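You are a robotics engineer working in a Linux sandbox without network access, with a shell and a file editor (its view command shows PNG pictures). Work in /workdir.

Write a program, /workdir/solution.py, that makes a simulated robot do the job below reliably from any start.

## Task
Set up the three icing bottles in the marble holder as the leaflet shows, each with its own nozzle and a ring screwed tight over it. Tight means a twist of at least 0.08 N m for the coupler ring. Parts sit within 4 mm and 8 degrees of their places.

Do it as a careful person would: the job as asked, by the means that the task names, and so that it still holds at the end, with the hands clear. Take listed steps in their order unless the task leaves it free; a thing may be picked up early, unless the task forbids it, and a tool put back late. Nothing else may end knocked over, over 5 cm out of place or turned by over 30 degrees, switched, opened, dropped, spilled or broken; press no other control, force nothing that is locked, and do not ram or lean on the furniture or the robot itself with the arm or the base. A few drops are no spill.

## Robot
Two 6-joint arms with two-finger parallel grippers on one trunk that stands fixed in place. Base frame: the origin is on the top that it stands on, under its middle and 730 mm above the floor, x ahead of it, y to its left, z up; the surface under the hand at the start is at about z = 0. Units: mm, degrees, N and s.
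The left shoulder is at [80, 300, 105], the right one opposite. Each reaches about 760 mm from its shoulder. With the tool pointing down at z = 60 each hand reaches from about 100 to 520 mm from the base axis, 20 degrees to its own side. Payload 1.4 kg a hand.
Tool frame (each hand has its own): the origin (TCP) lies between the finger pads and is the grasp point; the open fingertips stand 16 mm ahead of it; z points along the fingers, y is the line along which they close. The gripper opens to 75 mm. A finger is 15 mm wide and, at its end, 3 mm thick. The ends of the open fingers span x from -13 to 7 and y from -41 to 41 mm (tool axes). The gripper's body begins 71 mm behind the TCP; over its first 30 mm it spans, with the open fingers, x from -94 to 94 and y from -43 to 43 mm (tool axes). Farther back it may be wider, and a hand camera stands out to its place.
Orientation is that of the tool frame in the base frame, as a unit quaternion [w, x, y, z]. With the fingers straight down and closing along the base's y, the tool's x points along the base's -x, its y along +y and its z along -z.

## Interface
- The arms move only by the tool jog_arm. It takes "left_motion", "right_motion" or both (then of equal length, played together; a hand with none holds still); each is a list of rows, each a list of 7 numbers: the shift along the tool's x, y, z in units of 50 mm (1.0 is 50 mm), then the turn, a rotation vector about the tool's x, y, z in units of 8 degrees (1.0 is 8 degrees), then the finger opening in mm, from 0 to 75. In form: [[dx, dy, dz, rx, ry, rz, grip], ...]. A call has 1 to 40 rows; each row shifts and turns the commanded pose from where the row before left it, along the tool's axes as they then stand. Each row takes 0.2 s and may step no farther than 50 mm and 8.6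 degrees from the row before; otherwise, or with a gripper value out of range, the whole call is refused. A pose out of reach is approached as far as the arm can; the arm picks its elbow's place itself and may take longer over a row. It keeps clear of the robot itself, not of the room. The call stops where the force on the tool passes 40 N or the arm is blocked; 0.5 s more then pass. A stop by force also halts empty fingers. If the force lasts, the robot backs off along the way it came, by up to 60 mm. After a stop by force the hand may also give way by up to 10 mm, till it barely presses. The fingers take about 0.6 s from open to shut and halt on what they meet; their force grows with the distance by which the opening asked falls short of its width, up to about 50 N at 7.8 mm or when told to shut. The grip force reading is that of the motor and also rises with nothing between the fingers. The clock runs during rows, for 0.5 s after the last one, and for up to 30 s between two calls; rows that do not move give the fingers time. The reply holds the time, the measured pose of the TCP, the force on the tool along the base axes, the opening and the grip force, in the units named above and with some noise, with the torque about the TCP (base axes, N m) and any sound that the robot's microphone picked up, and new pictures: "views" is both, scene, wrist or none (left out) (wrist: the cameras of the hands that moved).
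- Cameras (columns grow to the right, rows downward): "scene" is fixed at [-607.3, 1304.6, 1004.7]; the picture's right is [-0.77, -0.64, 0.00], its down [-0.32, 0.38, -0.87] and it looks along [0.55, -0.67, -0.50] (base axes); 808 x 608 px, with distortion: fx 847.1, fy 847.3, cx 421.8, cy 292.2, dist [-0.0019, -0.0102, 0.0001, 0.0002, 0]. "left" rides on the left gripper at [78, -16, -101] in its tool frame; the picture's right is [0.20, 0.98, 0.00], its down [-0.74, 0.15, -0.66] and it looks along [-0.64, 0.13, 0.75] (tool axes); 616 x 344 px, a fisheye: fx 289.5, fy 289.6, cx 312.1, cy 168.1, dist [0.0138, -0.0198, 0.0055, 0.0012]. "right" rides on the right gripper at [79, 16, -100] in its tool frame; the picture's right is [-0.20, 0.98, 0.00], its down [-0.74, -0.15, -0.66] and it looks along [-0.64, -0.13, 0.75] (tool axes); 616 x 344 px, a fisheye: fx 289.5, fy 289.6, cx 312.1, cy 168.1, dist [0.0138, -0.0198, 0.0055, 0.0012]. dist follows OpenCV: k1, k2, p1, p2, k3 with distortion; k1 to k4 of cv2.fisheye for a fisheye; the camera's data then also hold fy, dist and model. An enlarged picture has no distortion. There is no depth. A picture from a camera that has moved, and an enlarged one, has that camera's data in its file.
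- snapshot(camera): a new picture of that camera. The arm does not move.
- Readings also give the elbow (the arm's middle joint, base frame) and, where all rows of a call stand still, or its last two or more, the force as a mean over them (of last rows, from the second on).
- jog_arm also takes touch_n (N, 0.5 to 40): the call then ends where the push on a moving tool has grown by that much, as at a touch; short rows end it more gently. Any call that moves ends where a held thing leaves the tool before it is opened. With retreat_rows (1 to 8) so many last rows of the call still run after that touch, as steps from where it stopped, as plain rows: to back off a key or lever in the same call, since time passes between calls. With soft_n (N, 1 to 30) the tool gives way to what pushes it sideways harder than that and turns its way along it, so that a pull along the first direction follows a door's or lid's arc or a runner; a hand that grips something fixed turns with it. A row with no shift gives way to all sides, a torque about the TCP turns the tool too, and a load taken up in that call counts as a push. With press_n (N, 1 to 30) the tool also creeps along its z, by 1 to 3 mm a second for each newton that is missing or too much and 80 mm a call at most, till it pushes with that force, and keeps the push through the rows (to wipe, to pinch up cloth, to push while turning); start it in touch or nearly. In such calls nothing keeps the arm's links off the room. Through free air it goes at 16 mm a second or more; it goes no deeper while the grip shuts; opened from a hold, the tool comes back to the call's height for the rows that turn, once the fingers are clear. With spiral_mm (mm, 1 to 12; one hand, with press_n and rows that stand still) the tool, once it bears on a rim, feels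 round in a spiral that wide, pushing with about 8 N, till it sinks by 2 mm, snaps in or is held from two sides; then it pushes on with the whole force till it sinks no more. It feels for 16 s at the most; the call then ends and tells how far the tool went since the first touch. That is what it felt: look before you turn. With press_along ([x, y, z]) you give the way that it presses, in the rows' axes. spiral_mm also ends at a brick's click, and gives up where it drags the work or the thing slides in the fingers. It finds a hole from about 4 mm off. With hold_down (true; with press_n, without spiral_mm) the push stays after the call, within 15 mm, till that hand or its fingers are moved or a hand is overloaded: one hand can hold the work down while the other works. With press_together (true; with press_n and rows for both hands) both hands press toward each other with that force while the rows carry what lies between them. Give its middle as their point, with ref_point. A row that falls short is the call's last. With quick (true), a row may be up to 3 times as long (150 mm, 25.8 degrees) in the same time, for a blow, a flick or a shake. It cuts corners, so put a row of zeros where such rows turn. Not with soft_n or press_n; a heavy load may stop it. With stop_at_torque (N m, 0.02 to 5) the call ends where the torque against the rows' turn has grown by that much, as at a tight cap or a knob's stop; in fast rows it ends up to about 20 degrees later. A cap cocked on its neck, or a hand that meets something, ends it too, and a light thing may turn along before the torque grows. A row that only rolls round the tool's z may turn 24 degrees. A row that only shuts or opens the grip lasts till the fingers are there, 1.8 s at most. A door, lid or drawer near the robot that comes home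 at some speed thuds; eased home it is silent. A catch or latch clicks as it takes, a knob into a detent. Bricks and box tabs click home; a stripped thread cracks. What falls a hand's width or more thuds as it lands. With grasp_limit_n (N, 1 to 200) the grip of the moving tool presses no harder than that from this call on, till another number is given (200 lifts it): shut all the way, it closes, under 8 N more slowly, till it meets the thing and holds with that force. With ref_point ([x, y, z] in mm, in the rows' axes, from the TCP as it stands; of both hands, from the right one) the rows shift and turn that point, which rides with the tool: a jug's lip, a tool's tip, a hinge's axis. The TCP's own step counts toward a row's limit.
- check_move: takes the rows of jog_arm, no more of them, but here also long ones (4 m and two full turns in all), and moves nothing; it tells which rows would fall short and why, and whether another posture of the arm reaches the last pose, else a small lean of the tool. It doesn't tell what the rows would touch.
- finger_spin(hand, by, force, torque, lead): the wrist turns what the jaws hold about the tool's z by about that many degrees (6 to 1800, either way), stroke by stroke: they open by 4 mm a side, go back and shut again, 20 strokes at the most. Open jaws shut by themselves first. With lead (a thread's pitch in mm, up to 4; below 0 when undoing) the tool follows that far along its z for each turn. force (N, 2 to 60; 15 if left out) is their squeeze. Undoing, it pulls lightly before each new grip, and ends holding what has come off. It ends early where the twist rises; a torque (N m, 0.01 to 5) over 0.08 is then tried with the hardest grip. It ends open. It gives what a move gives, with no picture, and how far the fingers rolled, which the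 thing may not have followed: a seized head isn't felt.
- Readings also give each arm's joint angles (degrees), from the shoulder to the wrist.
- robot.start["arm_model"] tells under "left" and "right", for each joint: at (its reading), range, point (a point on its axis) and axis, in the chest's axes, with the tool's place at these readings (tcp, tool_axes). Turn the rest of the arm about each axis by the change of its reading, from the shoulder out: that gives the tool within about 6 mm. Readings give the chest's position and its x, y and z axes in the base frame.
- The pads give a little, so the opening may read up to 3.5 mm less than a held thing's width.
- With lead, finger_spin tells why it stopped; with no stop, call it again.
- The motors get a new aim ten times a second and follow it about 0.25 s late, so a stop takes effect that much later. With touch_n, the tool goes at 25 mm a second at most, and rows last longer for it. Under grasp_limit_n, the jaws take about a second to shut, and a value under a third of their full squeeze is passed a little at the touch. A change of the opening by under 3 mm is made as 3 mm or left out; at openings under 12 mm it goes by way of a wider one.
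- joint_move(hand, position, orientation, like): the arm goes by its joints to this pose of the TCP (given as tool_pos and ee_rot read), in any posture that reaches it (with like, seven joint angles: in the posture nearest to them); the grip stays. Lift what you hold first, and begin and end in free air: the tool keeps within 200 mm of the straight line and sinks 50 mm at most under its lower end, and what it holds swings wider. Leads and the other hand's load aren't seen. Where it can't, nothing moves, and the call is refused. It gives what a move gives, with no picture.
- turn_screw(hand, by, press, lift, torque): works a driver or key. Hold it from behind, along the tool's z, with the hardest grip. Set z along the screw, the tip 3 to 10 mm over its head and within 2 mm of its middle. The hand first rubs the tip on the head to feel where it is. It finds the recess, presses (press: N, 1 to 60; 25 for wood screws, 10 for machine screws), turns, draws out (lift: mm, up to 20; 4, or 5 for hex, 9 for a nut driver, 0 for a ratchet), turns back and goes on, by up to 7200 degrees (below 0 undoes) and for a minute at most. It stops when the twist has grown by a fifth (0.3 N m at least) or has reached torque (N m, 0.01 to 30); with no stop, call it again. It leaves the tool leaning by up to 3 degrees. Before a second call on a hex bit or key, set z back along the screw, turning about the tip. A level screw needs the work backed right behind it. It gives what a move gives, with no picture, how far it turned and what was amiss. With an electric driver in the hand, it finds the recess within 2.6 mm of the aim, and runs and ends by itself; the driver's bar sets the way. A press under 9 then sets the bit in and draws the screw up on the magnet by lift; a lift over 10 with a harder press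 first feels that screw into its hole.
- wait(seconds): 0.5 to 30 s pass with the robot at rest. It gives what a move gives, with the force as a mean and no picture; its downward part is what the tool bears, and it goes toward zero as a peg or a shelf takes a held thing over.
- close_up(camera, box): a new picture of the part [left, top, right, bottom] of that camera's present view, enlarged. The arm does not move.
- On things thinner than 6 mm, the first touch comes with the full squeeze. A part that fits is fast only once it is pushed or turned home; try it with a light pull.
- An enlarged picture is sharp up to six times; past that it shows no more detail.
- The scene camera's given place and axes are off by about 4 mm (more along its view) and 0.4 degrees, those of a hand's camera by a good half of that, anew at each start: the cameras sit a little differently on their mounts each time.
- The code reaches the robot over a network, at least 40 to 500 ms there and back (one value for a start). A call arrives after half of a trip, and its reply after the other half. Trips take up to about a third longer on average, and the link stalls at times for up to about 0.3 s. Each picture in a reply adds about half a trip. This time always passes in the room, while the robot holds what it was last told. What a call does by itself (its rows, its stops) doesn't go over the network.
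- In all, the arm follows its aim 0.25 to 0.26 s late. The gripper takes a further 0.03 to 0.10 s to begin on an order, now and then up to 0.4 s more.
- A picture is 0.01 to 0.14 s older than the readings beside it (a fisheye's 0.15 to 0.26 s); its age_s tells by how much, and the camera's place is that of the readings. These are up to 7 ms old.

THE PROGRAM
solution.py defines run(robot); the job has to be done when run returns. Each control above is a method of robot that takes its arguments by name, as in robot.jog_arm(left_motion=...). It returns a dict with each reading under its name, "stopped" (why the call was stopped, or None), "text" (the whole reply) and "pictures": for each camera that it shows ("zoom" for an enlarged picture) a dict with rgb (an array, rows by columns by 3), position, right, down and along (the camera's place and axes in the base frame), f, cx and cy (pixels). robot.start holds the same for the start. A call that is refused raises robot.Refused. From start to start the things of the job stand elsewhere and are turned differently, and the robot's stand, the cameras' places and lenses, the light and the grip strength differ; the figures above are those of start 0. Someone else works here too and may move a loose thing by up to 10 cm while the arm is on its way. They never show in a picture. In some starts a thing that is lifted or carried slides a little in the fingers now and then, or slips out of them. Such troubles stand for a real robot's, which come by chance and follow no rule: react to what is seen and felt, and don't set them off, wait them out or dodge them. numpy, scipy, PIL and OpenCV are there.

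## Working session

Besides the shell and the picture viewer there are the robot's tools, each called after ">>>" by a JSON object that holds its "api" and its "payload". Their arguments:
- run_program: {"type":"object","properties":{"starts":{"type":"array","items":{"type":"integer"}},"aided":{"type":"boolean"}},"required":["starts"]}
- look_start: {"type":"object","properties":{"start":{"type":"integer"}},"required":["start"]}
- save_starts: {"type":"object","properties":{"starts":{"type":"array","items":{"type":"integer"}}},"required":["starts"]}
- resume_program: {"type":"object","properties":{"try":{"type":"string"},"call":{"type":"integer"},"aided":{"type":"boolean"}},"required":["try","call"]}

Start 0 reads:
clock: 0.0
left_tool_pos: [397.3, 296.6, 121.2]
left_ee_rot: [-0.006, -0.002, 1.0, -0.001]
left_ft_force: [0.2, 0.0, 0.6]
left_wrist_torque: [0.0, 0.01, 0.04]
left_finger_gap: 74.9
left_gripper_force: 0.1
left_joint angles: [0.5, 25.2, 0.0, 74.6, 80.8, 89.9, 0.6]
left_elbow: [192.9, 299.0, 344.1]
right_tool_pos: [395.2, -296.1, 122.9]
right_ee_rot: [-0.018, 0.001, 1.0, 0.002]
right_ft_force: [-0.1, 0.6, -0.8]
right_wrist_torque: [-0.03, 0.01, -0.02]
right_finger_gap: 74.9
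right_gripper_force: 0.3
right_joint angles: [0.5, 26.1, 0.0, 73.2, 82.7, 89.7, 0.5]
right_elbow: [195.9, -299.2, 341.9]
chest position: [-0.1, 0.1, 105.0]
chest axes: [[1.0, 0.0, 0.0], [0.0, 1.0, 0.0], [0.0, 0.0, 1.0]]
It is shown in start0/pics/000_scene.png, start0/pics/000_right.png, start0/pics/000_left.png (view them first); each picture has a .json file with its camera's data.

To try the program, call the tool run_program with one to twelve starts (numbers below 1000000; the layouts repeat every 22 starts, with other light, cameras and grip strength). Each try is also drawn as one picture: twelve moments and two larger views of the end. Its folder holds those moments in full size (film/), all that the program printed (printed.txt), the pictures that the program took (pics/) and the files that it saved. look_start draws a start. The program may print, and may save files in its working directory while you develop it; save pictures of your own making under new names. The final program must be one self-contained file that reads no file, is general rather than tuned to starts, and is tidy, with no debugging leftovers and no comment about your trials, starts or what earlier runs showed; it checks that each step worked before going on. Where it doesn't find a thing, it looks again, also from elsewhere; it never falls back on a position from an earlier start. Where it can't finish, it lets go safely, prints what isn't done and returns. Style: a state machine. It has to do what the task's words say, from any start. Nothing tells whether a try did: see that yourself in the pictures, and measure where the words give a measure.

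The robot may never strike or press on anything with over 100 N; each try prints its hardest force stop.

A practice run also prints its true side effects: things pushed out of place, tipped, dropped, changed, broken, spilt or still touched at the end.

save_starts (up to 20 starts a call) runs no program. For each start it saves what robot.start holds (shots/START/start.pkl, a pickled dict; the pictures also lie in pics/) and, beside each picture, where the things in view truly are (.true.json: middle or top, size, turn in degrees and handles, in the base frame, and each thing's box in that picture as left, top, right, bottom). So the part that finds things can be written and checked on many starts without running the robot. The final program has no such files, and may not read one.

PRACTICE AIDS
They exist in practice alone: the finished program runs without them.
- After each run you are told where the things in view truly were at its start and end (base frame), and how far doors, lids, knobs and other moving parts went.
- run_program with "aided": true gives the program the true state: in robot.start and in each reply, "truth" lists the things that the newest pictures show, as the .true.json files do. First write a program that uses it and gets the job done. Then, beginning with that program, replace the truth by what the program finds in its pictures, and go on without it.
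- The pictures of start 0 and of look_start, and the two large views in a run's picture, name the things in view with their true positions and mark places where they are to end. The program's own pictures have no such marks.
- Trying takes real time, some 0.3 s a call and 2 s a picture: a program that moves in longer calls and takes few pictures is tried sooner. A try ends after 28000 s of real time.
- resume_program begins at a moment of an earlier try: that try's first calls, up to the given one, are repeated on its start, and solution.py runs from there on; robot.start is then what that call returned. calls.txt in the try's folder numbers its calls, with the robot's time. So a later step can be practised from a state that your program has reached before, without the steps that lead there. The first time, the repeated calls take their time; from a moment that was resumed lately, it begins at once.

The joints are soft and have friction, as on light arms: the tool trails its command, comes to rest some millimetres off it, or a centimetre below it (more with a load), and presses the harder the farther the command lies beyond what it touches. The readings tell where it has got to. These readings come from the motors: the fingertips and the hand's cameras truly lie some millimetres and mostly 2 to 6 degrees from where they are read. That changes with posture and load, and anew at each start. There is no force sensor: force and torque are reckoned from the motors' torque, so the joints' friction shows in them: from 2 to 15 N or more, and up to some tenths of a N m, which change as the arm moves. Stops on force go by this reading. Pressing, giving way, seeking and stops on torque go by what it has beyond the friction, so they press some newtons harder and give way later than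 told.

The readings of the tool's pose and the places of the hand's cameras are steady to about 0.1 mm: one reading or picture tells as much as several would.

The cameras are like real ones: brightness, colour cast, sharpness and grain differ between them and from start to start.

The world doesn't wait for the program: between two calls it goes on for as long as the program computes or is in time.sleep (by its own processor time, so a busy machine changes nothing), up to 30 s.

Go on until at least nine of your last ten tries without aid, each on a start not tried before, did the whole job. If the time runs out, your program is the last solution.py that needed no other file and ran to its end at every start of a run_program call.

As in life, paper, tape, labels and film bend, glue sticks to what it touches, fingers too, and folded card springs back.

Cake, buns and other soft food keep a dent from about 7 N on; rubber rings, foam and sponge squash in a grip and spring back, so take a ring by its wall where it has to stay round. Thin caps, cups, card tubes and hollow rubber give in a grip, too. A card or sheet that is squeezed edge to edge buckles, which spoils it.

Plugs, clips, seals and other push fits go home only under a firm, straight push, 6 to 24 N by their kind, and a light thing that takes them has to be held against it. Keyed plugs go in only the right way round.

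```bash
cd /workdir; ls -laR . | head -50; for f in start0/pics/*.json; do echo $f; cat $f; echo; done; nproc; free -g; python3 -c "import cv2, scipy, numpy; print(cv2.__version__, scipy.__version__, numpy.__version__)"
```

```text
.:
total 16
drwxr-xr-x  4 agent agent 4096 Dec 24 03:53 .
drwxr-xr-x 22 root  root  4096 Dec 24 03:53 ..
drwxr-xr-x  2 agent agent 4096 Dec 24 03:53 pics
drwxr-xr-x  3 agent agent 4096 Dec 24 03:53 start0

./pics:
total 8
drwxr-xr-x 2 agent agent 4096 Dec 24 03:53 .
drwxr-xr-x 4 agent agent 4096 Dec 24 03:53 ..

./start0:
total 12
drwxr-xr-x 3 agent agent 4096 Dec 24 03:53 .
drwxr-xr-x 4 agent agent 4096 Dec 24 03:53 ..
drwxr-xr-x 2 agent agent 4096 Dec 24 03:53 pics

./start0/pics:
total 1196
drwxr-xr-x 2 agent agent   4096 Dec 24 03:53 .
drwxr-xr-x 3 agent agent   4096 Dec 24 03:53 ..
-rw-r--r-- 1 agent agent    269 Jan  1  1970 000_left.json
-rw-r--r-- 1 agent agent 274021 Jan  1  1970 000_left.png
-rw-r--r-- 1 agent agent    273 Jan  1  1970 000_right.json
-rw-r--r-- 1 agent agent 315439 Jan  1  1970 000_right.png
-rw-r--r-- 1 agent agent    276 Jan  1  1970 000_scene.json
-rw-r--r-- 1 agent agent 607363 Jan  1  1970 000_scene.png
start0/pics/000_left.json
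{"position": [320.9, 281.5, 222.5], "right": [-0.207, 0.9783, 0.002], "down": [0.7448, 0.1563, 0.6486], "along": [0.6343, 0.1359, -0.7611], "f": 289.5, "cx": 312.1, "cy": 168.1, "fy": 289.6, "dist": [0.0138, -0.0198, 0.0055, 0.0012], "model": "fisheye", "age_s": 0.184}
start0/pics/000_right.json
{"position": [320.3, -280.7, 226.6], "right": [0.2027, 0.9792, -0.0007], "down": [0.7602, -0.157, 0.6304], "along": [0.6173, -0.1284, -0.7763], "f": 289.5, "cx": 312.1, "cy": 168.1, "fy": 289.6, "dist": [0.0138, -0.0198, 0.0055, 0.0012], "model": "fisheye", "age_s": 0.168}
start0/pics/000_scene.json
{"position": [-607.3, 1304.6, 1004.7], "right": [-0.771, -0.6368, 0.0], "down": [-0.3174, 0.3843, -0.8669], "along": [0.5521, -0.6684, -0.4984], "f": 847.1, "cx": 421.8, "cy": 292.2, "fy": 847.3, "dist": [-0.0019, -0.0102, 0.0001, 0.0002, 0], "model": "radial", "age_s": 0.04}
2
               total        used        free      shared  buff/cache   available
Mem:               3           0           3           0           0           3
Swap:              0           0           0
4.12.0 1.16.1 2.3.5
```

View /workdir/start0/pics/000_scene.png

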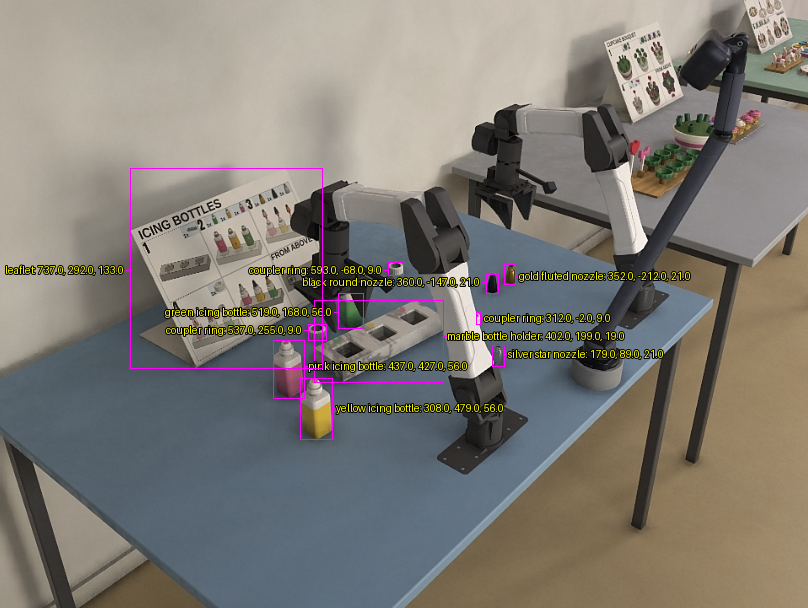

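View /workdir/start0/pics/000_right.png

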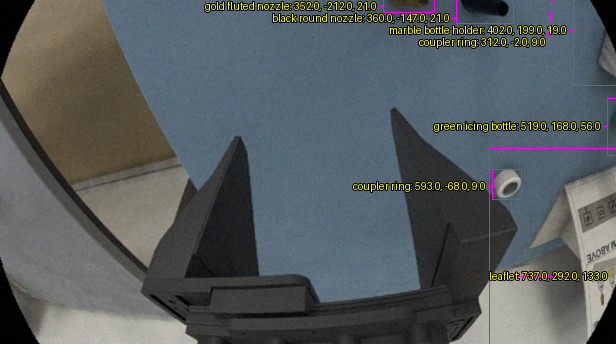

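View /workdir/start0/pics/000_left.png

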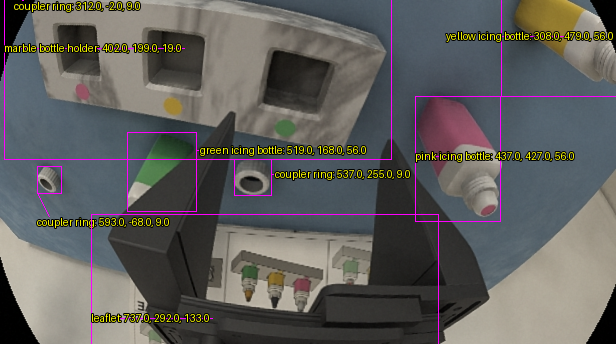

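>>> {"api": "save_starts", "payload": {"starts": [0,1,2,3,4,5,6,7,8,9,10,11,12,13,14,15,16,17,18,19]}}

```text
shots/0: start.pkl, pics/000_scene.true.json, pics/000_right.true.json, pics/000_left.true.json
shots/1: start.pkl, pics/000_scene.true.json, pics/000_right.true.json, pics/000_left.true.json
shots/2: start.pkl, pics/000_scene.true.json, pics/000_right.true.json, pics/000_left.true.json
shots/3: start.pkl, pics/000_scene.true.json, pics/000_right.true.json, pics/000_left.true.json
shots/4: start.pkl, pics/000_scene.true.json, pics/000_right.true.json, pics/000_left.true.json
shots/5: start.pkl, pics/000_scene.true.json, pics/000_right.true.json, pics/000_left.true.json
shots/6: start.pkl, pics/000_scene.true.json, pics/000_right.true.json, pics/000_left.true.json
shots/7: start.pkl, pics/000_scene.true.json, pics/000_right.true.json, pics/000_left.true.json
shots/8: start.pkl, pics/000_scene.true.json, pics/000_right.true.json, pics/000_left.true.json
shots/9: start.pkl, pics/000_scene.true.json, pics/000_right.true.json, pics/000_left.true.json
shots/10: start.pkl, pics/000_scene.true.json, pics/000_right.true.json, pics/000_left.true.json
shots/11: start.pkl, pics/000_scene.true.json, pics/000_right.true.json, pics/000_left.true.json
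shots/12: start.pkl, pics/000_scene.true.json, pics/000_right.true.json, pics/000_left.true.json
shots/13: start.pkl, pics/000_scene.true.json, pics/000_right.true.json, pics/000_left.true.json
shots/14: start.pkl, pics/000_scene.true.json, pics/000_right.true.json, pics/000_left.true.json
shots/15: start.pkl, pics/000_scene.true.json, pics/000_right.true.json, pics/000_left.true.json
shots/16: start.pkl, pics/000_scene.true.json, pics/000_right.true.json, pics/000_left.true.json
shots/17: start.pkl, pics/000_scene.true.json, pics/000_right.true.json, pics/000_left.true.json
shots/18: start.pkl, pics/000_scene.true.json, pics/000_right.true.json, pics/000_left.true.json
shots/19: start.pkl, pics/000_scene.true.json, pics/000_right.true.json, pics/000_left.true.json
```

>>> {"api": "save_starts", "payload": {"starts": [20,21,22,23,24,25,26,27,28,29,30,31,32,33,34,35,36,37,38,39]}}

```text
shots/20: start.pkl, pics/000_scene.true.json, pics/000_right.true.json, pics/000_left.true.json
shots/21: start.pkl, pics/000_scene.true.json, pics/000_right.true.json, pics/000_left.true.json
shots/22: start.pkl, pics/000_scene.true.json, pics/000_right.true.json, pics/000_left.true.json
shots/23: start.pkl, pics/000_scene.true.json, pics/000_right.true.json, pics/000_left.true.json
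shots/24: start.pkl, pics/000_scene.true.json, pics/000_right.true.json, pics/000_left.true.json
shots/25: start.pkl, pics/000_scene.true.json, pics/000_right.true.json, pics/000_left.true.json
shots/26: start.pkl, pics/000_scene.true.json, pics/000_right.true.json, pics/000_left.true.json
shots/27: start.pkl, pics/000_scene.true.json, pics/000_right.true.json, pics/000_left.true.json
shots/28: start.pkl, pics/000_scene.true.json, pics/000_right.true.json, pics/000_left.true.json
shots/29: start.pkl, pics/000_scene.true.json, pics/000_right.true.json, pics/000_left.true.json
shots/30: start.pkl, pics/000_scene.true.json, pics/000_right.true.json, pics/000_left.true.json
shots/31: start.pkl, pics/000_scene.true.json, pics/000_right.true.json, pics/000_left.true.json
shots/32: start.pkl, pics/000_scene.true.json, pics/000_right.true.json, pics/000_left.true.json
shots/33: start.pkl, pics/000_scene.true.json, pics/000_right.true.json, pics/000_left.true.json
shots/34: start.pkl, pics/000_scene.true.json, pics/000_right.true.json, pics/000_left.true.json
shots/35: start.pkl, pics/000_scene.true.json, pics/000_right.true.json, pics/000_left.true.json
shots/36: start.pkl, pics/000_scene.true.json, pics/000_right.true.json, pics/000_left.true.json
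shots/37: start.pkl, pics/000_scene.true.json, pics/000_right.true.json, pics/000_left.true.json
shots/38: start.pkl, pics/000_scene.true.json, pics/000_right.true.json, pics/000_left.true.json
shots/39: start.pkl, pics/000_scene.true.json, pics/000_right.true.json, pics/000_left.true.json
```

```bash
cd /workdir; ls -R shots/0; cat shots/0/pics/000_scene.true.json; echo; python3 -c "
import pickle, numpy as np
d=pickle.load(open('shots/0/start.pkl','rb'))
for k,v in d.items():
    if k=='pictures':
        for c,p in v.items():
            print(c,{a:(b.shape if hasattr(b,'shape') and b.size>10 else b) for a,b in p.items()})
    else: print(k,':',v)
"
```

```text
shots/0:
pics
start.pkl

shots/0/pics:
000_left.json
000_left.png
000_left.true.json
000_right.json
000_right.png
000_right.true.json
000_scene.json
000_scene.png
000_scene.true.json
{"time_s": 0.0, "things": [{"name": "marble bottle holder", "centre": [402.0, 199.0, 19.0], "size": [280.0, 92.0, 38.0], "yaw": 83.0, "tilt": 0, "foot_top_z": [0.0, 38.0], "box": [314, 300, 443, 382]}, {"name": "pink icing bottle", "centre": [437.0, 427.0, 56.0], "size": [42.0, 42.0, 112.0], "yaw": 89.0, "tilt": 0, "foot_top_z": [0.0, 112.0], "box": [273, 340, 304, 398]}, {"name": "silver star nozzle", "centre": [179.0, 89.0, 21.0], "size": [26.0, 26.0, 42.0], "yaw": -159.0, "tilt": 0, "foot_top_z": [0.0, 42.0], "box": [492, 345, 504, 366]}, {"name": "yellow icing bottle", "centre": [308.0, 479.0, 56.0], "size": [42.0, 42.0, 112.0], "yaw": 177.0, "tilt": 0, "foot_top_z": [0.0, 112.0], "box": [300, 378, 332, 439]}, {"name": "black round nozzle", "centre": [360.0, -147.0, 21.0], "size": [26.0, 26.0, 42.0], "yaw": 172.0, "tilt": 0, "foot_top_z": [0.0, 42.0], "box": [486, 274, 498, 293]}, {"name": "green icing bottle", "centre": [519.0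, 168.0, 56.0], "size": [42.0, 42.0, 112.0], "yaw": -110.0, "tilt": 0, "foot_top_z": [0.0, 112.0], "box": [338, 293, 363, 328]}, {"name": "gold fluted nozzle", "centre": [352.0, -212.0, 21.0], "size": [26.0, 26.0, 42.0], "yaw": -168.0, "tilt": 0, "foot_top_z": [0.0, 42.0], "box": [504, 264, 515, 284]}, {"name": "coupler ring", "centre": [537.0, 255.0, 9.0], "size": [36.0, 36.0, 18.0], "yaw": 123.0, "tilt": 0, "foot_top_z": [0.0, 18.0], "box": [308, 324, 326, 340]}, {"name": "coupler ring", "centre": [593.0, -68.0, 9.0], "size": [36.0, 36.0, 18.0], "yaw": 19.0, "tilt": 0, "foot_top_z": [0.0, 18.0], "box": [388, 262, 403, 275]}, {"name": "coupler ring", "centre": [312.0, -2.0, 9.0], "size": [36.0, 36.0, 18.0], "yaw": -138.0, "tilt": 0, "foot_top_z": [0.0, 18.0], "box": [476, 312, 480, 324]}, {"name": "leaflet", "centre": [737.0, 292.0, 133.0], "size": [420.0, 193.0, 265.0], "yaw": -89.0, "tilt": 0, "foot_top_z": [0.0, 265.0], "box": [130, 168, 322, 368]}]}
stopped : None
text : clock: 0.0
left_tool_pos: [397.3, 296.6, 121.2]
left_ee_rot: [-0.006, -0.002, 1.0, -0.001]
left_ft_force: [0.2, 0.0, 0.6]
left_wrist_torque: [0.0, 0.01, 0.04]
left_finger_gap: 74.9
left_gripper_force: 0.1
left_joint angles: [0.5, 25.2, 0.0, 74.6, 80.8, 89.9, 0.6]
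left_elbow: [192.9, 299.0, 344.1]
right_tool_pos: [395.2, -296.1, 122.9]
right_ee_rot: [-0.018, 0.001, 1.0, 0.002]
right_ft_force: [-0.1, 0.6, -0.8]
right_wrist_torque: [-0.03, 0.01, -0.02]
right_finger_gap: 74.9
right_gripper_force: 0.3
right_joint angles: [0.5, 26.1, 0.0, 73.2, 82.7, 89.7, 0.5]
right_elbow: [195.9, -299.2, 341.9]
chest position: [-0.1, 0.1, 105.0]
chest axes: [[1.0, 0.0, 0.0], [0.0, 1.0, 0.0], [0.0, 0.0, 1.0]]
clock : 0.0
left_tool_pos : [397.3, 296.6, 121.2]
left_ee_rot : [-0.006, -0.002, 1.0, -0.001]
left_ft_force : [0.2, 0.0, 0.6]
left_wrist_torque : [0.0, 0.01, 0.04]
left_finger_gap : 74.9
left_gripper_force : 0.1
left_joint angles : [0.5, 25.2, 0.0, 74.6, 80.8, 89.9, 0.6]
left_elbow : [192.9, 299.0, 344.1]
right_tool_pos : [395.2, -296.1, 122.9]
right_ee_rot : [-0.018, 0.001, 1.0, 0.002]
right_ft_force : [-0.1, 0.6, -0.8]
right_wrist_torque : [-0.03, 0.01, -0.02]
right_finger_gap : 74.9
right_gripper_force : 0.3
right_joint angles : [0.5, 26.1, 0.0, 73.2, 82.7, 89.7, 0.5]
right_elbow : [195.9, -299.2, 341.9]
chest position : [-0.1, 0.1, 105.0]
chest axes : [[1.0, 0.0, 0.0], [0.0, 1.0, 0.0], [0.0, 0.0, 1.0]]
scene {'position': array([-607.3, 1304.6, 1004.7]), 'right': array([-0.771 , -0.6368,  0.    ]), 'down': array([-0.3174,  0.3843, -0.8669]), 'along': array([ 0.5521, -0.6684, -0.4984]), 'f': 847.1, 'cx': 421.8, 'cy': 292.2, 'fy': 847.3, 'dist': array([-0.0019, -0.0102,  0.0001,  0.0002,  0.    ]), 'model': 'radial', 'age_s': 0.04, 'rgb': (608, 808, 3)}
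right {'position': array([ 320.3, -280.7,  226.6]), 'right': array([ 2.027e-01,  9.792e-01, -7.000e-04]), 'down': array([ 0.7602, -0.157 ,  0.6304]), 'along': array([ 0.6173, -0.1284, -0.7763]), 'f': 289.5, 'cx': 312.1, 'cy': 168.1, 'fy': 289.6, 'dist': array([ 0.0138, -0.0198,  0.0055,  0.0012]), 'model': 'fisheye', 'age_s': 0.168, 'rgb': (344, 616, 3)}
left {'position': array([320.9, 281.5, 222.5]), 'right': array([-0.207 ,  0.9783,  0.002 ]), 'down': array([0.7448, 0.1563, 0.6486]), 'along': array([ 0.6343,  0.1359, -0.7611]), 'f': 289.5, 'cx': 312.1, 'cy': 168.1, 'fy': 289.6, 'dist': array([ 0.0138, -0.0198,  0.0055,  0.0012]), 'model': 'fisheye', 'age_s': 0.184, 'rgb': (344, 616, 3)}
arm_model : {'left': {'at': [0.46, 25.23, 0.0, 74.63, 80.8, 89.88, 0.62], 'range': [[-148.0, 173.0], [-88.0, 118.0], [0.0, 0.0], [2.0, 175.0], [-88.0, 88.0], [2.0, 178.0], [-118.0, 118.0]], 'point': [[60.0, 300.0, -40.9], [80.0, 299.8, 0.0], [80.0, 299.8, 0.0], [192.5, 298.9, 238.9], [444.2, 296.9, 256.0], [482.8, 296.6, 181.6], [442.9, 296.9, 146.7]], 'axis': [[0.0, 0.0, -1.0], [0.008, 1.0, 0.0], [0.0, 0.0, 0.0], [0.008, 1.0, 0.0], [0.008, 1.0, 0.0], [0.9999, -0.008, -0.0115], [0.0116, 0.002, 0.9999]], 'slides': [False, False, False, False, False, False, False], 'tcp': [397.4, 296.5, 16.2], 'tool_axes': [[-0.9999, -0.0029, 0.0116], [-0.0029, 1.0, -0.002], [-0.0116, -0.002, -0.9999]]}, 'right': {'at': [0.46, 26.09, 0.0, 73.22, 82.67, 89.73, 0.52], 'range': [[-148.0, 173.0], [-88.0, 118.0], [0.0, 0.0], [2.0, 175.0], [-88.0, 88.0], [2.0, 178.0], [-118.0, 118.0]], 'point': [[60.0, -300.0, -40.9], [80.0, -299.8, 0.0], [80.0, -299.8, 0.0], [196.1, -298.9, 237.1], [447.5, -296.9, 256.7], [484.5, -296.6, 181.4], [443.8, -296.8, 147.5]], 'axis': [[0.0, 0.0, 1.0], [-0.008, 1.0, 0.0], [0.0, 0.0,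 0.0], [-0.008, 1.0, 0.0], [-0.008, 1.0, 0.0], [-0.9994, -0.008, 0.0345], [-0.0346, 0.0044, -0.9994]], 'slides': [False, False, False, False, False, False, False], 'tcp': [395.3, -296.1, 18.1], 'tool_axes': [[-0.9994, 0.001, 0.0346], [0.0012, 1.0, 0.0044], [-0.0346, 0.0044, -0.9994]]}}
```

```bash
cd /workdir; python3 -c "
import json,pickle
for s in range(24):
    t={}
    for c in ['scene','left','right']:
        d=json.load(open(f'shots/{s}/pics/000_{c}.true.json'))
        L=d if isinstance(d,list) else d.get('things',d)
        if c=='scene': print(s, len(L))
        if s==1: print(c,d)
"
```

```text
0 11
1 11
scene {'time_s': 0.0, 'things': [{'name': 'marble bottle holder', 'centre': [355.0, 266.0, 19.0], 'size': [280.0, 92.0, 38.0], 'yaw': -76.0, 'tilt': 0, 'foot_top_z': [0.0, 38.0], 'box': [244, 263, 406, 392]}, {'name': 'pink icing bottle', 'centre': [309.0, 466.0, 56.0], 'size': [42.0, 42.0, 112.0], 'yaw': -125.0, 'tilt': 0, 'foot_top_z': [0.0, 112.0], 'box': [118, 380, 176, 425]}, {'name': 'silver star nozzle', 'centre': [266.0, -126.0, 21.0], 'size': [26.0, 26.0, 42.0], 'yaw': 152.0, 'tilt': 0, 'foot_top_z': [0.0, 42.0], 'box': [582, 335, 603, 355]}, {'name': 'yellow icing bottle', 'centre': [581.0, 401.0, 56.0], 'size': [42.0, 42.0, 112.0], 'yaw': -81.0, 'tilt': 0, 'foot_top_z': [0.0, 112.0], 'box': [143, 172, 173, 215]}, {'name': 'black round nozzle', 'centre': [421.0, -263.0, 21.0], 'size': [26.0, 26.0, 42.0], 'yaw': 7.0, 'tilt': 0, 'foot_top_z': [0.0, 42.0], 'box': [648, 206, 670, 229]}, {'name': 'green icing bottle', 'centre': [515.0, 141.0, 56.0], 'size': [42.0, 42.0, 112.0], 'yaw': -154.0, 'tilt': 0, 'foot_top_z': [0.0, 112.0], 'box': [342, 177, 384, 232]}, {'name': 'gold fluted nozzle', 'centre': [325.0, 24.0, 21.0], 'size': [26.0, 26.0, 42.0], 'yaw':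 -12.0, 'tilt': 0, 'foot_top_z': [0.0, 42.0], 'box': [467, 316, 486, 336]}, {'name': 'coupler ring', 'centre': [571.0, -296.0, 9.0], 'size': [36.0, 36.0, 18.0], 'yaw': -169.0, 'tilt': 0, 'foot_top_z': [0.0, 18.0], 'box': [637, 104, 666, 133]}, {'name': 'coupler ring', 'centre': [511.0, -86.0, 9.0], 'size': [36.0, 36.0, 18.0], 'yaw': 136.0, 'tilt': 0, 'foot_top_z': [0.0, 18.0], 'box': [508, 170, 536, 199]}, {'name': 'coupler ring', 'centre': [441.0, -77.0, 9.0], 'size': [36.0, 36.0, 18.0], 'yaw': -177.0, 'tilt': 0, 'foot_top_z': [0.0, 18.0], 'box': [514, 217, 542, 246]}, {'name': 'leaflet', 'centre': [685.0, 13.0, 133.0], 'size': [420.0, 193.0, 265.0], 'yaw': -86.0, 'tilt': 0, 'foot_top_z': [0.0, 265.0], 'box': [244, -28, 585, 185]}]}
left {'time_s': 0.0, 'things': [{'name': 'marble bottle holder', 'centre': [355.0, 266.0, 19.0], 'size': [280.0, 92.0, 38.0], 'yaw': -76.0, 'tilt': 0, 'foot_top_z': [0.0, 38.0], 'box': [51, -36, 534, 108]}, {'name': 'pink icing bottle', 'centre': [309.0, 466.0, 56.0], 'size': [42.0, 42.0, 112.0], 'yaw': -125.0, 'tilt': 0, 'foot_top_z': [0.0, 112.0], 'box': [499, 0, 629, 124]}, {'name': 'silver star nozzle', 'centre': [266.0, -126.0, 21.0], 'size': [26.0, 26.0, 42.0], 'yaw': 152.0, 'tilt': 0, 'foot_top_z': [0.0, 42.0]}, {'name': 'yellow icing bottle', 'centre': [581.0, 401.0, 56.0], 'size': [42.0, 42.0, 112.0], 'yaw': -81.0, 'tilt': 0, 'foot_top_z': [0.0, 112.0], 'box': [338, 217, 371, 288]}, {'name': 'black round nozzle', 'centre': [421.0, -263.0, 21.0], 'size': [26.0, 26.0, 42.0], 'yaw': 7.0, 'tilt': 0, 'foot_top_z': [0.0, 42.0]}, {'name': 'green icing bottle', 'centre': [515.0, 141.0, 56.0], 'size': [42.0, 42.0, 112.0], 'yaw': -154.0, 'tilt': 0, 'foot_top_z': [0.0, 112.0], 'box': [79, 125, 164, 244]}, {'name': 'gold fluted nozzle', 'centre':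 [325.0, 24.0, 21.0], 'size': [26.0, 26.0, 42.0], 'yaw': -12.0, 'tilt': 0, 'foot_top_z': [0.0, 42.0], 'box': [18, -66, 61, -12]}, {'name': 'coupler ring', 'centre': [571.0, -296.0, 9.0], 'size': [36.0, 36.0, 18.0], 'yaw': -169.0, 'tilt': 0, 'foot_top_z': [0.0, 18.0]}, {'name': 'coupler ring', 'centre': [511.0, -86.0, 9.0], 'size': [36.0, 36.0, 18.0], 'yaw': 136.0, 'tilt': 0, 'foot_top_z': [0.0, 18.0], 'box': [-7, 97, 21, 135]}, {'name': 'coupler ring', 'centre': [441.0, -77.0, 9.0], 'size': [36.0, 36.0, 18.0], 'yaw': -177.0, 'tilt': 0, 'foot_top_z': [0.0, 18.0], 'box': [-10, 44, 15, 90]}, {'name': 'leaflet', 'centre': [685.0, 13.0, 133.0], 'size': [420.0, 193.0, 265.0], 'yaw': -86.0, 'tilt': 0, 'foot_top_z': [0.0, 265.0], 'box': [-16, 141, 246, 450]}]}
right {'time_s': 0.0, 'things': [{'name': 'marble bottle holder', 'centre': [355.0, 266.0, 19.0], 'size': [280.0, 92.0, 38.0], 'yaw': -76.0, 'tilt': 0, 'foot_top_z': [0.0, 38.0]}, {'name': 'pink icing bottle', 'centre': [309.0, 466.0, 56.0], 'size': [42.0, 42.0, 112.0], 'yaw': -125.0, 'tilt': 0, 'foot_top_z': [0.0, 112.0]}, {'name': 'silver star nozzle', 'centre': [266.0, -126.0, 21.0], 'size': [26.0, 26.0, 42.0], 'yaw': 152.0, 'tilt': 0, 'foot_top_z': [0.0, 42.0], 'box': [458, -138, 557, -59]}, {'name': 'yellow icing bottle', 'centre': [581.0, 401.0, 56.0], 'size': [42.0, 42.0, 112.0], 'yaw': -81.0, 'tilt': 0, 'foot_top_z': [0.0, 112.0]}, {'name': 'black round nozzle', 'centre': [421.0, -263.0, 21.0], 'size': [26.0, 26.0, 42.0], 'yaw': 7.0, 'tilt': 0, 'foot_top_z': [0.0, 42.0], 'box': [343, 72, 377, 116]}, {'name': 'green icing bottle', 'centre': [515.0, 141.0, 56.0], 'size': [42.0, 42.0, 112.0], 'yaw': -154.0, 'tilt': 0, 'foot_top_z': [0.0, 112.0], 'box': [620, 108, 640, 161]}, {'name': 'gold fluted nozzle', 'centre': [325.0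, 24.0, 21.0], 'size': [26.0, 26.0, 42.0], 'yaw': -12.0, 'tilt': 0, 'foot_top_z': [0.0, 42.0], 'box': [598, -25, 610, -4]}, {'name': 'coupler ring', 'centre': [571.0, -296.0, 9.0], 'size': [36.0, 36.0, 18.0], 'yaw': -169.0, 'tilt': 0, 'foot_top_z': [0.0, 18.0], 'box': [331, 203, 365, 236]}, {'name': 'coupler ring', 'centre': [511.0, -86.0, 9.0], 'size': [36.0, 36.0, 18.0], 'yaw': 136.0, 'tilt': 0, 'foot_top_z': [0.0, 18.0], 'box': [509, 129, 543, 167]}, {'name': 'coupler ring', 'centre': [441.0, -77.0, 9.0], 'size': [36.0, 36.0, 18.0], 'yaw': -177.0, 'tilt': 0, 'foot_top_z': [0.0, 18.0], 'box': [521, 64, 565, 114]}, {'name': 'leaflet', 'centre': [685.0, 13.0, 133.0], 'size': [420.0, 193.0, 265.0], 'yaw': -86.0, 'tilt': 0, 'foot_top_z': [0.0, 265.0], 'box': [409, 150, 640, 463]}]}
2 11
3 11
4 11
5 11
6 11
7 11
8 10
9 11
10 11
11 11
12 11
13 11
14 11
15 11
16 11
17 11
18 10
19 11
20 10
21 11
22 11
23 11
```

```bash
cd /workdir; mkdir -p dev out; cat > dev/util.py <<'EOF'
import json,pickle,numpy as np
def truth(s):
    t={}
    for c in ['scene','left','right']:
        d=json.load(open(f'/workdir/shots/{s}/pics/000_{c}.true.json'))
        for th in d['things']:
            t[(th['name'],tuple(th['centre']))]=th
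    return list(t.values())
def start(s):
    return pickle.load(open(f'/workdir/shots/{s}/start.pkl','rb'))
EOF
cd dev; python3 -c "
from util import *
for s in range(40):
    T=truth(s); d=start(s)
    p=d['pictures']['scene']
    print(s,len(T),'cam',p['position'],p['along'],p['f'],p['rgb'].shape,p['model'], d['pictures']['left']['rgb'].shape, d['pictures']['left']['f'],d['pictures']['left']['model'], d['left_tool_pos'], d['chest position'])
    if s<24:
      print('   ',' '.join('%s(%d,%d,%d|%d%s)'%(t['name'].split()[0][:3],*t['centre'],t['yaw'], '' if t['tilt']==0 else ' T%d'%t['tilt']) for t in T))
"
python3 -c "
from util import *
from PIL import Image
for k in range(4):
    im=Image.new('RGB',(808*3,608*2))
    for i in range(6):
        s=k*6+i
        a=Image.fromarray(start(s)['pictures']['scene']['rgb']); a.thumbnail((808,608))
        im.paste(a,((i%3)*808,(i//3)*608))
    im.save(f'../out/m{k}.png')
"
```

```text
0 11 cam [-607.3 1304.6 1004.7] [ 0.5521 -0.6684 -0.4984] 847.1 (608, 808, 3) radial (344, 616, 3) 289.5 fisheye [397.3, 296.6, 121.2] [-0.1, 0.1, 105.0]
    mar(402,199,19|83) pin(437,427,56|89) sil(179,89,21|-159) yel(308,479,56|177) bla(360,-147,21|172) gre(519,168,56|-110) gol(352,-212,21|-168) cou(537,255,9|123) cou(593,-68,9|19) cou(312,-2,9|-138) lea(737,292,133|-89)
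1 11 cam [ 113.2  150.1 1116.3] [ 0.2397 -0.0533 -0.9694] 824.8 (608, 808, 3) radial (344, 616, 3) 289.5 fisheye [395.0, 295.9, 115.1] [-0.0, 0.0, 105.0]
    mar(355,266,19|-76) pin(309,466,56|-125) sil(266,-126,21|152) yel(581,401,56|-81) bla(421,-263,21|7) gre(515,141,56|-154) gol(325,24,21|-12) cou(571,-296,9|-169) cou(511,-86,9|136) cou(441,-77,9|-177) lea(685,13,133|-86)
2 11 cam [-329.2 -244.   619.2] [ 0.7521  0.3339 -0.5682] 813.7 (608, 808, 3) radial (344, 616, 3) 289.5 fisheye [398.4, 296.1, 126.1] [-0.1, -0.0, 105.0]
    mar(340,176,19|130) pin(581,294,56|-16) sil(135,-99,21|-97) yel(521,402,56|62) bla(247,52,21|-164) gre(751,213,56|179) gol(238,-64,21|52) cou(350,0,9|155) cou(172,-54,9|114) cou(350,-139,9|63) lea(506,-208,133|-136)
3 11 cam [-533.7  -94.6 1045.3] [ 0.6582  0.1626 -0.7351] 847.1 (608, 808, 3) radial (344, 616, 3) 289.5 fisheye [396.5, 296.3, 119.7] [0.1, 0.2, 105.2]
    mar(298,51,19|-43) pin(641,208,56|-136) sil(128,72,21|-74) yel(434,219,56|139) bla(182,45,21|-53) gre(476,113,56|131) gol(331,-150,21|138) cou(88,-39,9|179) cou(229,-133,9|-119) cou(244,-57,9|-132) lea(609,-61,133|-141)
4 11 cam [ -42.8 -226.4  896.4] [ 0.3918  0.2886 -0.8736] 687.6 (608, 808, 3) radial (344, 616, 3) 289.5 fisheye [399.1, 297.9, 120.2] [-0.0, 0.1, 105.3]
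    mar(381,84,19|-42) pin(646,405,56|148) sil(410,-65,21|36) yel(704,217,56|-84) bla(442,230,21|47) gre(610,310,56|-151) gol(313,-81,21|2) cou(486,167,9|106) cou(147,-200,9|-38) cou(251,78,9|-13) lea(630,-102,133|-122)
5 11 cam [-446.7  619.9 1071.7] [ 0.6135 -0.3448 -0.7104] 847.1 (608, 808, 3) radial (344, 616, 3) 289.5 fisheye [396.5, 295.9, 115.2] [-0.0, 0.0, 104.8]
    mar(310,210,19|158) pin(279,363,56|-111) sil(383,-265,21|-4) yel(488,417,56|-160) bla(515,-99,21|165) gre(256,532,56|137) gol(420,40,21|155) cou(407,-154,9|162) cou(448,-24,9|-89) cou(248,60,9|-41) lea(723,3,133|-77)
6 11 cam [-417.1 1057.6 1287.5] [ 0.4504 -0.5748 -0.6832] 847.1 (608, 808, 3) radial (344, 616, 3) 289.5 fisheye [396.5, 296.0, 115.3] [0.1, -0.1, 105.0]
    mar(360,174,19|71) pin(422,494,56|-145) sil(426,-131,21|-148) yel(380,397,56|157) bla(483,102,21|-41) gre(558,351,56|-57) gol(339,-242,21|-177) cou(360,-42,9|-3) cou(456,-195,9|-36) cou(304,-86,9|-164) lea(741,81,133|-93)
7 11 cam [-340.5 -172.8  674.1] [ 0.7297  0.3394 -0.5936] 774.9 (608, 808, 3) radial (344, 616, 3) 289.5 fisheye [397.2, 296.3, 112.8] [0.1, -0.0, 104.9]
    mar(441,92,19|-132) pin(402,232,56|-5) sil(336,267,21|-11) yel(622,105,56|-83) bla(442,-51,21|-56) gre(559,363,56|83) gol(259,-31,21|136) cou(324,-50,9|150) cou(288,-248,9|-153) cou(172,3,9|3) lea(731,-33,133|-136)
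8 10 cam [-247.3 -753.2  830.1] [ 0.5261  0.6581 -0.5386] 847.1 (608, 808, 3) radial (344, 616, 3) 289.5 fisheye [262.1, 473.8, 114.8] [0.1, 0.0, 105.1]
    mar(496,223,19|-164) pin(418,522,56|54) sil(474,-76,21|-23) yel(622,481,56|-36) bla(509,-261,21|47) gre(292,386,56|-152) gol(375,-182,21|-150) cou(371,86,9|132) cou(485,98,9|39) cou(448,-140,9|43)
9 11 cam [ -45.5 -354.5  839.1] [ 0.3904  0.5489 -0.7391] 825.8 (608, 808, 3) radial (344, 616, 3) 289.5 fisheye [395.9, 295.9, 115.5] [0.0, 0.1, 105.1]
    mar(269,141,19|152) pin(307,590,56|104) sil(387,-167,21|76) yel(358,333,56|105) bla(467,90,21|-10) gre(440,415,56|-85) gol(495,-14,21|-90) cou(275,-53,9|-171) cou(381,-36,9|30) cou(498,174,9|-13) lea(725,236,133|-101)
10 11 cam [912.4 160.7 942.5] [-0.4765 -0.2482 -0.8434] 752.6 (608, 808, 3) radial (344, 616, 3) 289.5 fisheye [396.2, 296.3, 112.5] [-0.0, 0.1, 104.8]
    mar(456,-180,19|49) pin(739,-38,56|123) sil(256,-16,21|-28) yel(720,-322,56|-112) bla(156,-45,21|-99) gre(506,16,56|113) gol(238,-234,21|-131) cou(164,-110,9|42) cou(359,12,9|-49) cou(-2,-117,9|143) lea(400,-451,133|177)
11 11 cam [-306.1 -137.4  674.8] [ 0.7454  0.141  -0.6516] 782.4 (608, 808, 3) radial (344, 616, 3) 289.5 fisheye [397.3, 296.4, 112.4] [0.0, -0.0, 105.0]
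    mar(376,125,19|-135) pin(446,329,56|51) sil(326,-128,21|-128) yel(533,138,56|-112) bla(194,-37,21|-13) gre(500,44,56|29) gol(113,-115,21|-28) cou(320,218,9|180) cou(378,-14,9|133) cou(438,-44,9|41) lea(614,-159,133|-142)
12 11 cam [ 108.1  340.4 1050.8] [ 0.1958 -0.1702 -0.9658] 614.1 (608, 808, 3) radial (344, 616, 3) 289.5 fisheye [396.3, 296.3, 116.3] [-0.0, 0.0, 105.1]
    mar(335,163,19|7) pin(400,421,56|1) sil(463,58,21|42) yel(126,501,56|43) bla(413,-119,21|-17) gre(440,323,56|-149) gol(465,-106,21|-167) cou(468,-189,9|87) cou(384,42,9|-112) cou(155,-111,9|24) lea(660,210,133|-89)
13 11 cam [-559.2 -354.4  773.2] [ 0.7574  0.3423 -0.556 ] 847.1 (608, 808, 3) radial (344, 616, 3) 289.5 fisheye [396.9, 296.3, 118.2] [0.1, 0.0, 105.0]
    mar(483,-17,19|-145) pin(629,173,56|-57) sil(197,-57,21|-167) yel(544,395,56|-110) bla(271,-47,21|46) gre(463,168,56|117) gol(446,95,21|-67) cou(138,-29,9|-21) cou(150,-145,9|179) cou(351,199,9|51) lea(661,-141,133|-139)
14 11 cam [-256.4  220.3  911.7] [ 0.5651 -0.1045 -0.8184] 759.0 (608, 808, 3) radial (344, 616, 3) 289.5 fisheye [398.2, 295.6, 114.7] [0.0, -0.1, 105.0]
    mar(351,239,19|40) pin(574,475,56|162) sil(107,12,21|23) yel(421,142,56|-136) bla(313,-120,21|136) gre(701,448,56|49) gol(227,-29,21|163) cou(185,108,9|109) cou(268,-196,9|145) cou(456,94,9|43) lea(594,-119,133|-140)
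15 11 cam [-353.   158.6  689.9] [ 0.7864 -0.0751 -0.6132] 724.5 (608, 808, 3) radial (344, 616, 3) 289.5 fisheye [396.2, 296.2, 115.0] [-0.0, -0.0, 105.0]
    mar(566,-25,19|7) pin(627,218,56|120) sil(92,63,21|127) yel(764,201,56|30) bla(330,127,21|-8) gre(759,17,56|-122) gol(214,77,21|-139) cou(510,277,9|7) cou(375,-72,9|12) cou(393,92,9|-4) lea(628,-276,133|-160)
16 11 cam [-172.4  938.   982.1] [ 0.3758 -0.6765 -0.6334] 847.1 (608, 808, 3) radial (344, 616, 3) 289.5 fisheye [396.0, 297.4, 118.5] [-0.1, 0.1, 105.0]
    mar(396,218,19|178) pin(330,338,56|-50) sil(197,-131,21|-175) yel(418,330,56|169) bla(398,-230,21|91) gre(515,398,56|68) gol(494,58,21|-90) cou(363,69,9|-176) cou(222,-8,9|96) cou(285,48,9|-27) lea(696,208,133|-91)
17 11 cam [ 424.9 1515.4 1235.3] [-0.0782 -0.7757 -0.6262] 847.1 (608, 808, 3) radial (344, 616, 3) 289.5 fisheye [396.4, 296.0, 120.5] [0.1, 0.0, 105.0]
    mar(357,174,19|-6) pin(519,267,56|6) sil(272,-49,21|100) yel(670,201,56|-107) bla(21,-117,21|-48) gre(653,419,56|-132) gol(171,-93,21|-10) cou(213,-343,9|106) cou(334,-85,9|152) cou(154,-191,9|-108) lea(583,-97,133|-132)
18 10 cam [ -93.6 1289.1 1268.9] [ 0.3074 -0.6681 -0.6776] 847.1 (608, 808, 3) radial (344, 616, 3) 289.5 fisheye [398.2, 295.5, 114.0] [-0.1, 0.0, 105.0]
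    mar(377,233,19|-98) pin(263,477,56|165) sil(441,-236,21|164) yel(507,515,56|135) bla(400,41,21|11) gre(488,189,56|-163) gol(526,-170,21|-151) cou(357,-49,9|-170) cou(533,43,9|118) lea(708,315,133|-95)
19 11 cam [-289.4 -149.7  738.3] [ 0.717   0.1588 -0.6788] 720.7 (608, 808, 3) radial (344, 616, 3) 289.5 fisheye [395.1, 295.8, 121.0] [0.0, -0.0, 104.8]
    mar(513,95,19|45) pin(489,358,56|-101) sil(289,-114,21|-80) yel(535,258,56|-5) bla(379,201,21|97) gre(784,366,56|-8) gol(254,-178,21|99) cou(239,-59,9|-74) cou(143,-140,9|-8) cou(232,66,9|-77) lea(610,-102,133|-139)
20 10 cam [-470.6 1080.2 1401.4] [ 0.4677 -0.5165 -0.7173] 847.1 (608, 808, 3) radial (344, 616, 3) 289.5 fisheye [262.0, 474.7, 116.9] [0.0, 0.1, 105.0]
    mar(327,210,19|-60) pin(479,433,56|22) sil(404,-227,21|-40) yel(408,577,56|-72) bla(397,34,21|91) gre(384,655,56|-95) gol(512,-174,21|128) cou(440,-54,9|126) cou(521,-18,9|-21) cou(260,1,9|112)
21 11 cam [1146.8  411.6  626.8] [-0.7547 -0.3957 -0.5233] 766.7 (608, 808, 3) radial (344, 616, 3) 289.5 fisheye [396.3, 296.1, 115.4] [0.2, 0.2, 104.9]
    mar(412,-24,19|-179) pin(657,-99,56|-100) sil(293,124,21|156) yel(783,-98,56|81) bla(382,127,21|22) gre(492,-155,56|-78) gol(224,-130,21|-153) cou(177,159,9|108) cou(316,-160,9|7) cou(68,-159,9|169) lea(529,-326,133|-172)
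22 11 cam [-157.  -863.8 1521.8] [ 0.305   0.5493 -0.778 ] 847.1 (608, 808, 3) radial (344, 616, 3) 289.5 fisheye [397.7, 296.8, 121.7] [-0.0, -0.1, 104.9]
    mar(402,199,19|83) pin(437,427,56|89) sil(179,89,21|-159) yel(308,479,56|177) bla(360,-147,21|172) gre(519,168,56|-110) gol(352,-212,21|-168) cou(537,255,9|123) cou(593,-68,9|19) cou(312,-2,9|-138) lea(737,292,133|-89)
23 11 cam [  89.4  232.2 1101.9] [ 0.2604 -0.1626 -0.9517] 776.0 (608, 808, 3) radial (344, 616, 3) 289.5 fisheye [395.3, 295.7, 115.1] [0.0, 0.1, 104.9]
    mar(355,266,19|-76) pin(309,466,56|-125) sil(266,-126,21|152) yel(581,401,56|-81) bla(421,-263,21|7) gre(515,141,56|-154) gol(325,24,21|-12) cou(571,-296,9|-169) cou(511,-86,9|136) cou(441,-77,9|-177) lea(685,13,133|-86)
24 11 cam [-253.5 -216.1  740.6] [ 0.6317  0.3259 -0.7034] 809.0 (608, 808, 3) radial (344, 616, 3) 289.5 fisheye [398.4, 295.9, 126.1] [0.1, -0.0, 104.9]
25 11 cam [-1015.5    71.9  1121.3] [ 0.8032 -0.0321 -0.5949] 847.1 (608, 808, 3) radial (344, 616, 3) 289.5 fisheye [396.5, 296.0, 118.5] [0.1, 0.2, 104.9]
26 11 cam [-253.8 -131.   761.5] [ 0.636   0.2025 -0.7446] 773.1 (608, 808, 3) radial (344, 616, 3) 289.5 fisheye [399.0, 298.0, 120.0] [0.2, 0.0, 104.7]
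27 11 cam [-147.4  481.8  901.1] [ 0.5197 -0.3206 -0.7919] 719.7 (608, 808, 3) radial (344, 616, 3) 289.5 fisheye [396.9, 296.0, 115.2] [0.1, -0.1, 105.0]
28 11 cam [-547.8 1243.6  962.8] [ 0.5359 -0.6861 -0.492 ] 847.1 (608, 808, 3) radial (344, 616, 3) 289.5 fisheye [397.0, 296.1, 115.6] [0.0, 0.2, 104.9]
29 11 cam [-668.5 -130.8 1457.5] [ 0.6155  0.1664 -0.7704] 847.1 (608, 808, 3) radial (344, 616, 3) 289.5 fisheye [397.5, 296.3, 112.9] [-0.0, 0.0, 105.2]
30 10 cam [177.3 785.4 787. ] [ 0.2729 -0.651  -0.7083] 636.5 (608, 808, 3) radial (344, 616, 3) 289.5 fisheye [262.6, 474.6, 114.6] [-0.3, -0.1, 104.9]
31 11 cam [ -56.4 -342.8  841.7] [ 0.4076  0.5368 -0.7387] 832.2 (608, 808, 3) radial (344, 616, 3) 289.5 fisheye [395.9, 295.7, 115.4] [0.1, 0.1, 105.1]
32 11 cam [828.3 365.3 913.7] [-0.413  -0.4463 -0.7939] 760.3 (608, 808, 3) radial (344, 616, 3) 289.5 fisheye [396.1, 296.4, 112.5] [0.0, -0.0, 105.1]
33 11 cam [-305.7 -214.3  636.2] [ 0.7259  0.316  -0.6109] 751.0 (608, 808, 3) radial (344, 616, 3) 289.5 fisheye [397.7, 296.4, 112.5] [0.1, 0.1, 105.1]
34 11 cam [  55.6  252.4 1054.4] [ 0.2371 -0.1149 -0.9647] 691.3 (608, 808, 3) radial (344, 616, 3) 289.5 fisheye [395.9, 296.2, 116.0] [0.2, 0.0, 104.9]
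35 11 cam [-225.5 -151.1  722.4] [ 0.6536  0.2372 -0.7187] 695.9 (608, 808, 3) radial (344, 616, 3) 289.5 fisheye [396.9, 296.1, 118.2] [0.0, 0.0, 104.9]
36 11 cam [-637.2  177.  1017.9] [ 0.7342 -0.0592 -0.6764] 847.1 (608, 808, 3) radial (344, 616, 3) 289.5 fisheye [398.0, 295.7, 114.5] [-0.1, -0.1, 104.8]
37 11 cam [-373.9  175.9  653.3] [ 0.8137 -0.0766 -0.5762] 733.7 (608, 808, 3) radial (344, 616, 3) 289.5 fisheye [396.3, 296.2, 114.9] [-0.0, -0.2, 104.9]
38 11 cam [-318.1 -986.  1331.8] [ 0.3786  0.6169 -0.69  ] 847.1 (608, 808, 3) radial (344, 616, 3) 289.5 fisheye [395.7, 297.2, 118.5] [0.0, -0.0, 105.0]
39 11 cam [320.1 971.  709.5] [-0.0083 -0.8119 -0.5837] 702.1 (608, 808, 3) radial (344, 616, 3) 289.5 fisheye [396.6, 295.7, 120.5] [0.0, 0.0, 104.9]
```

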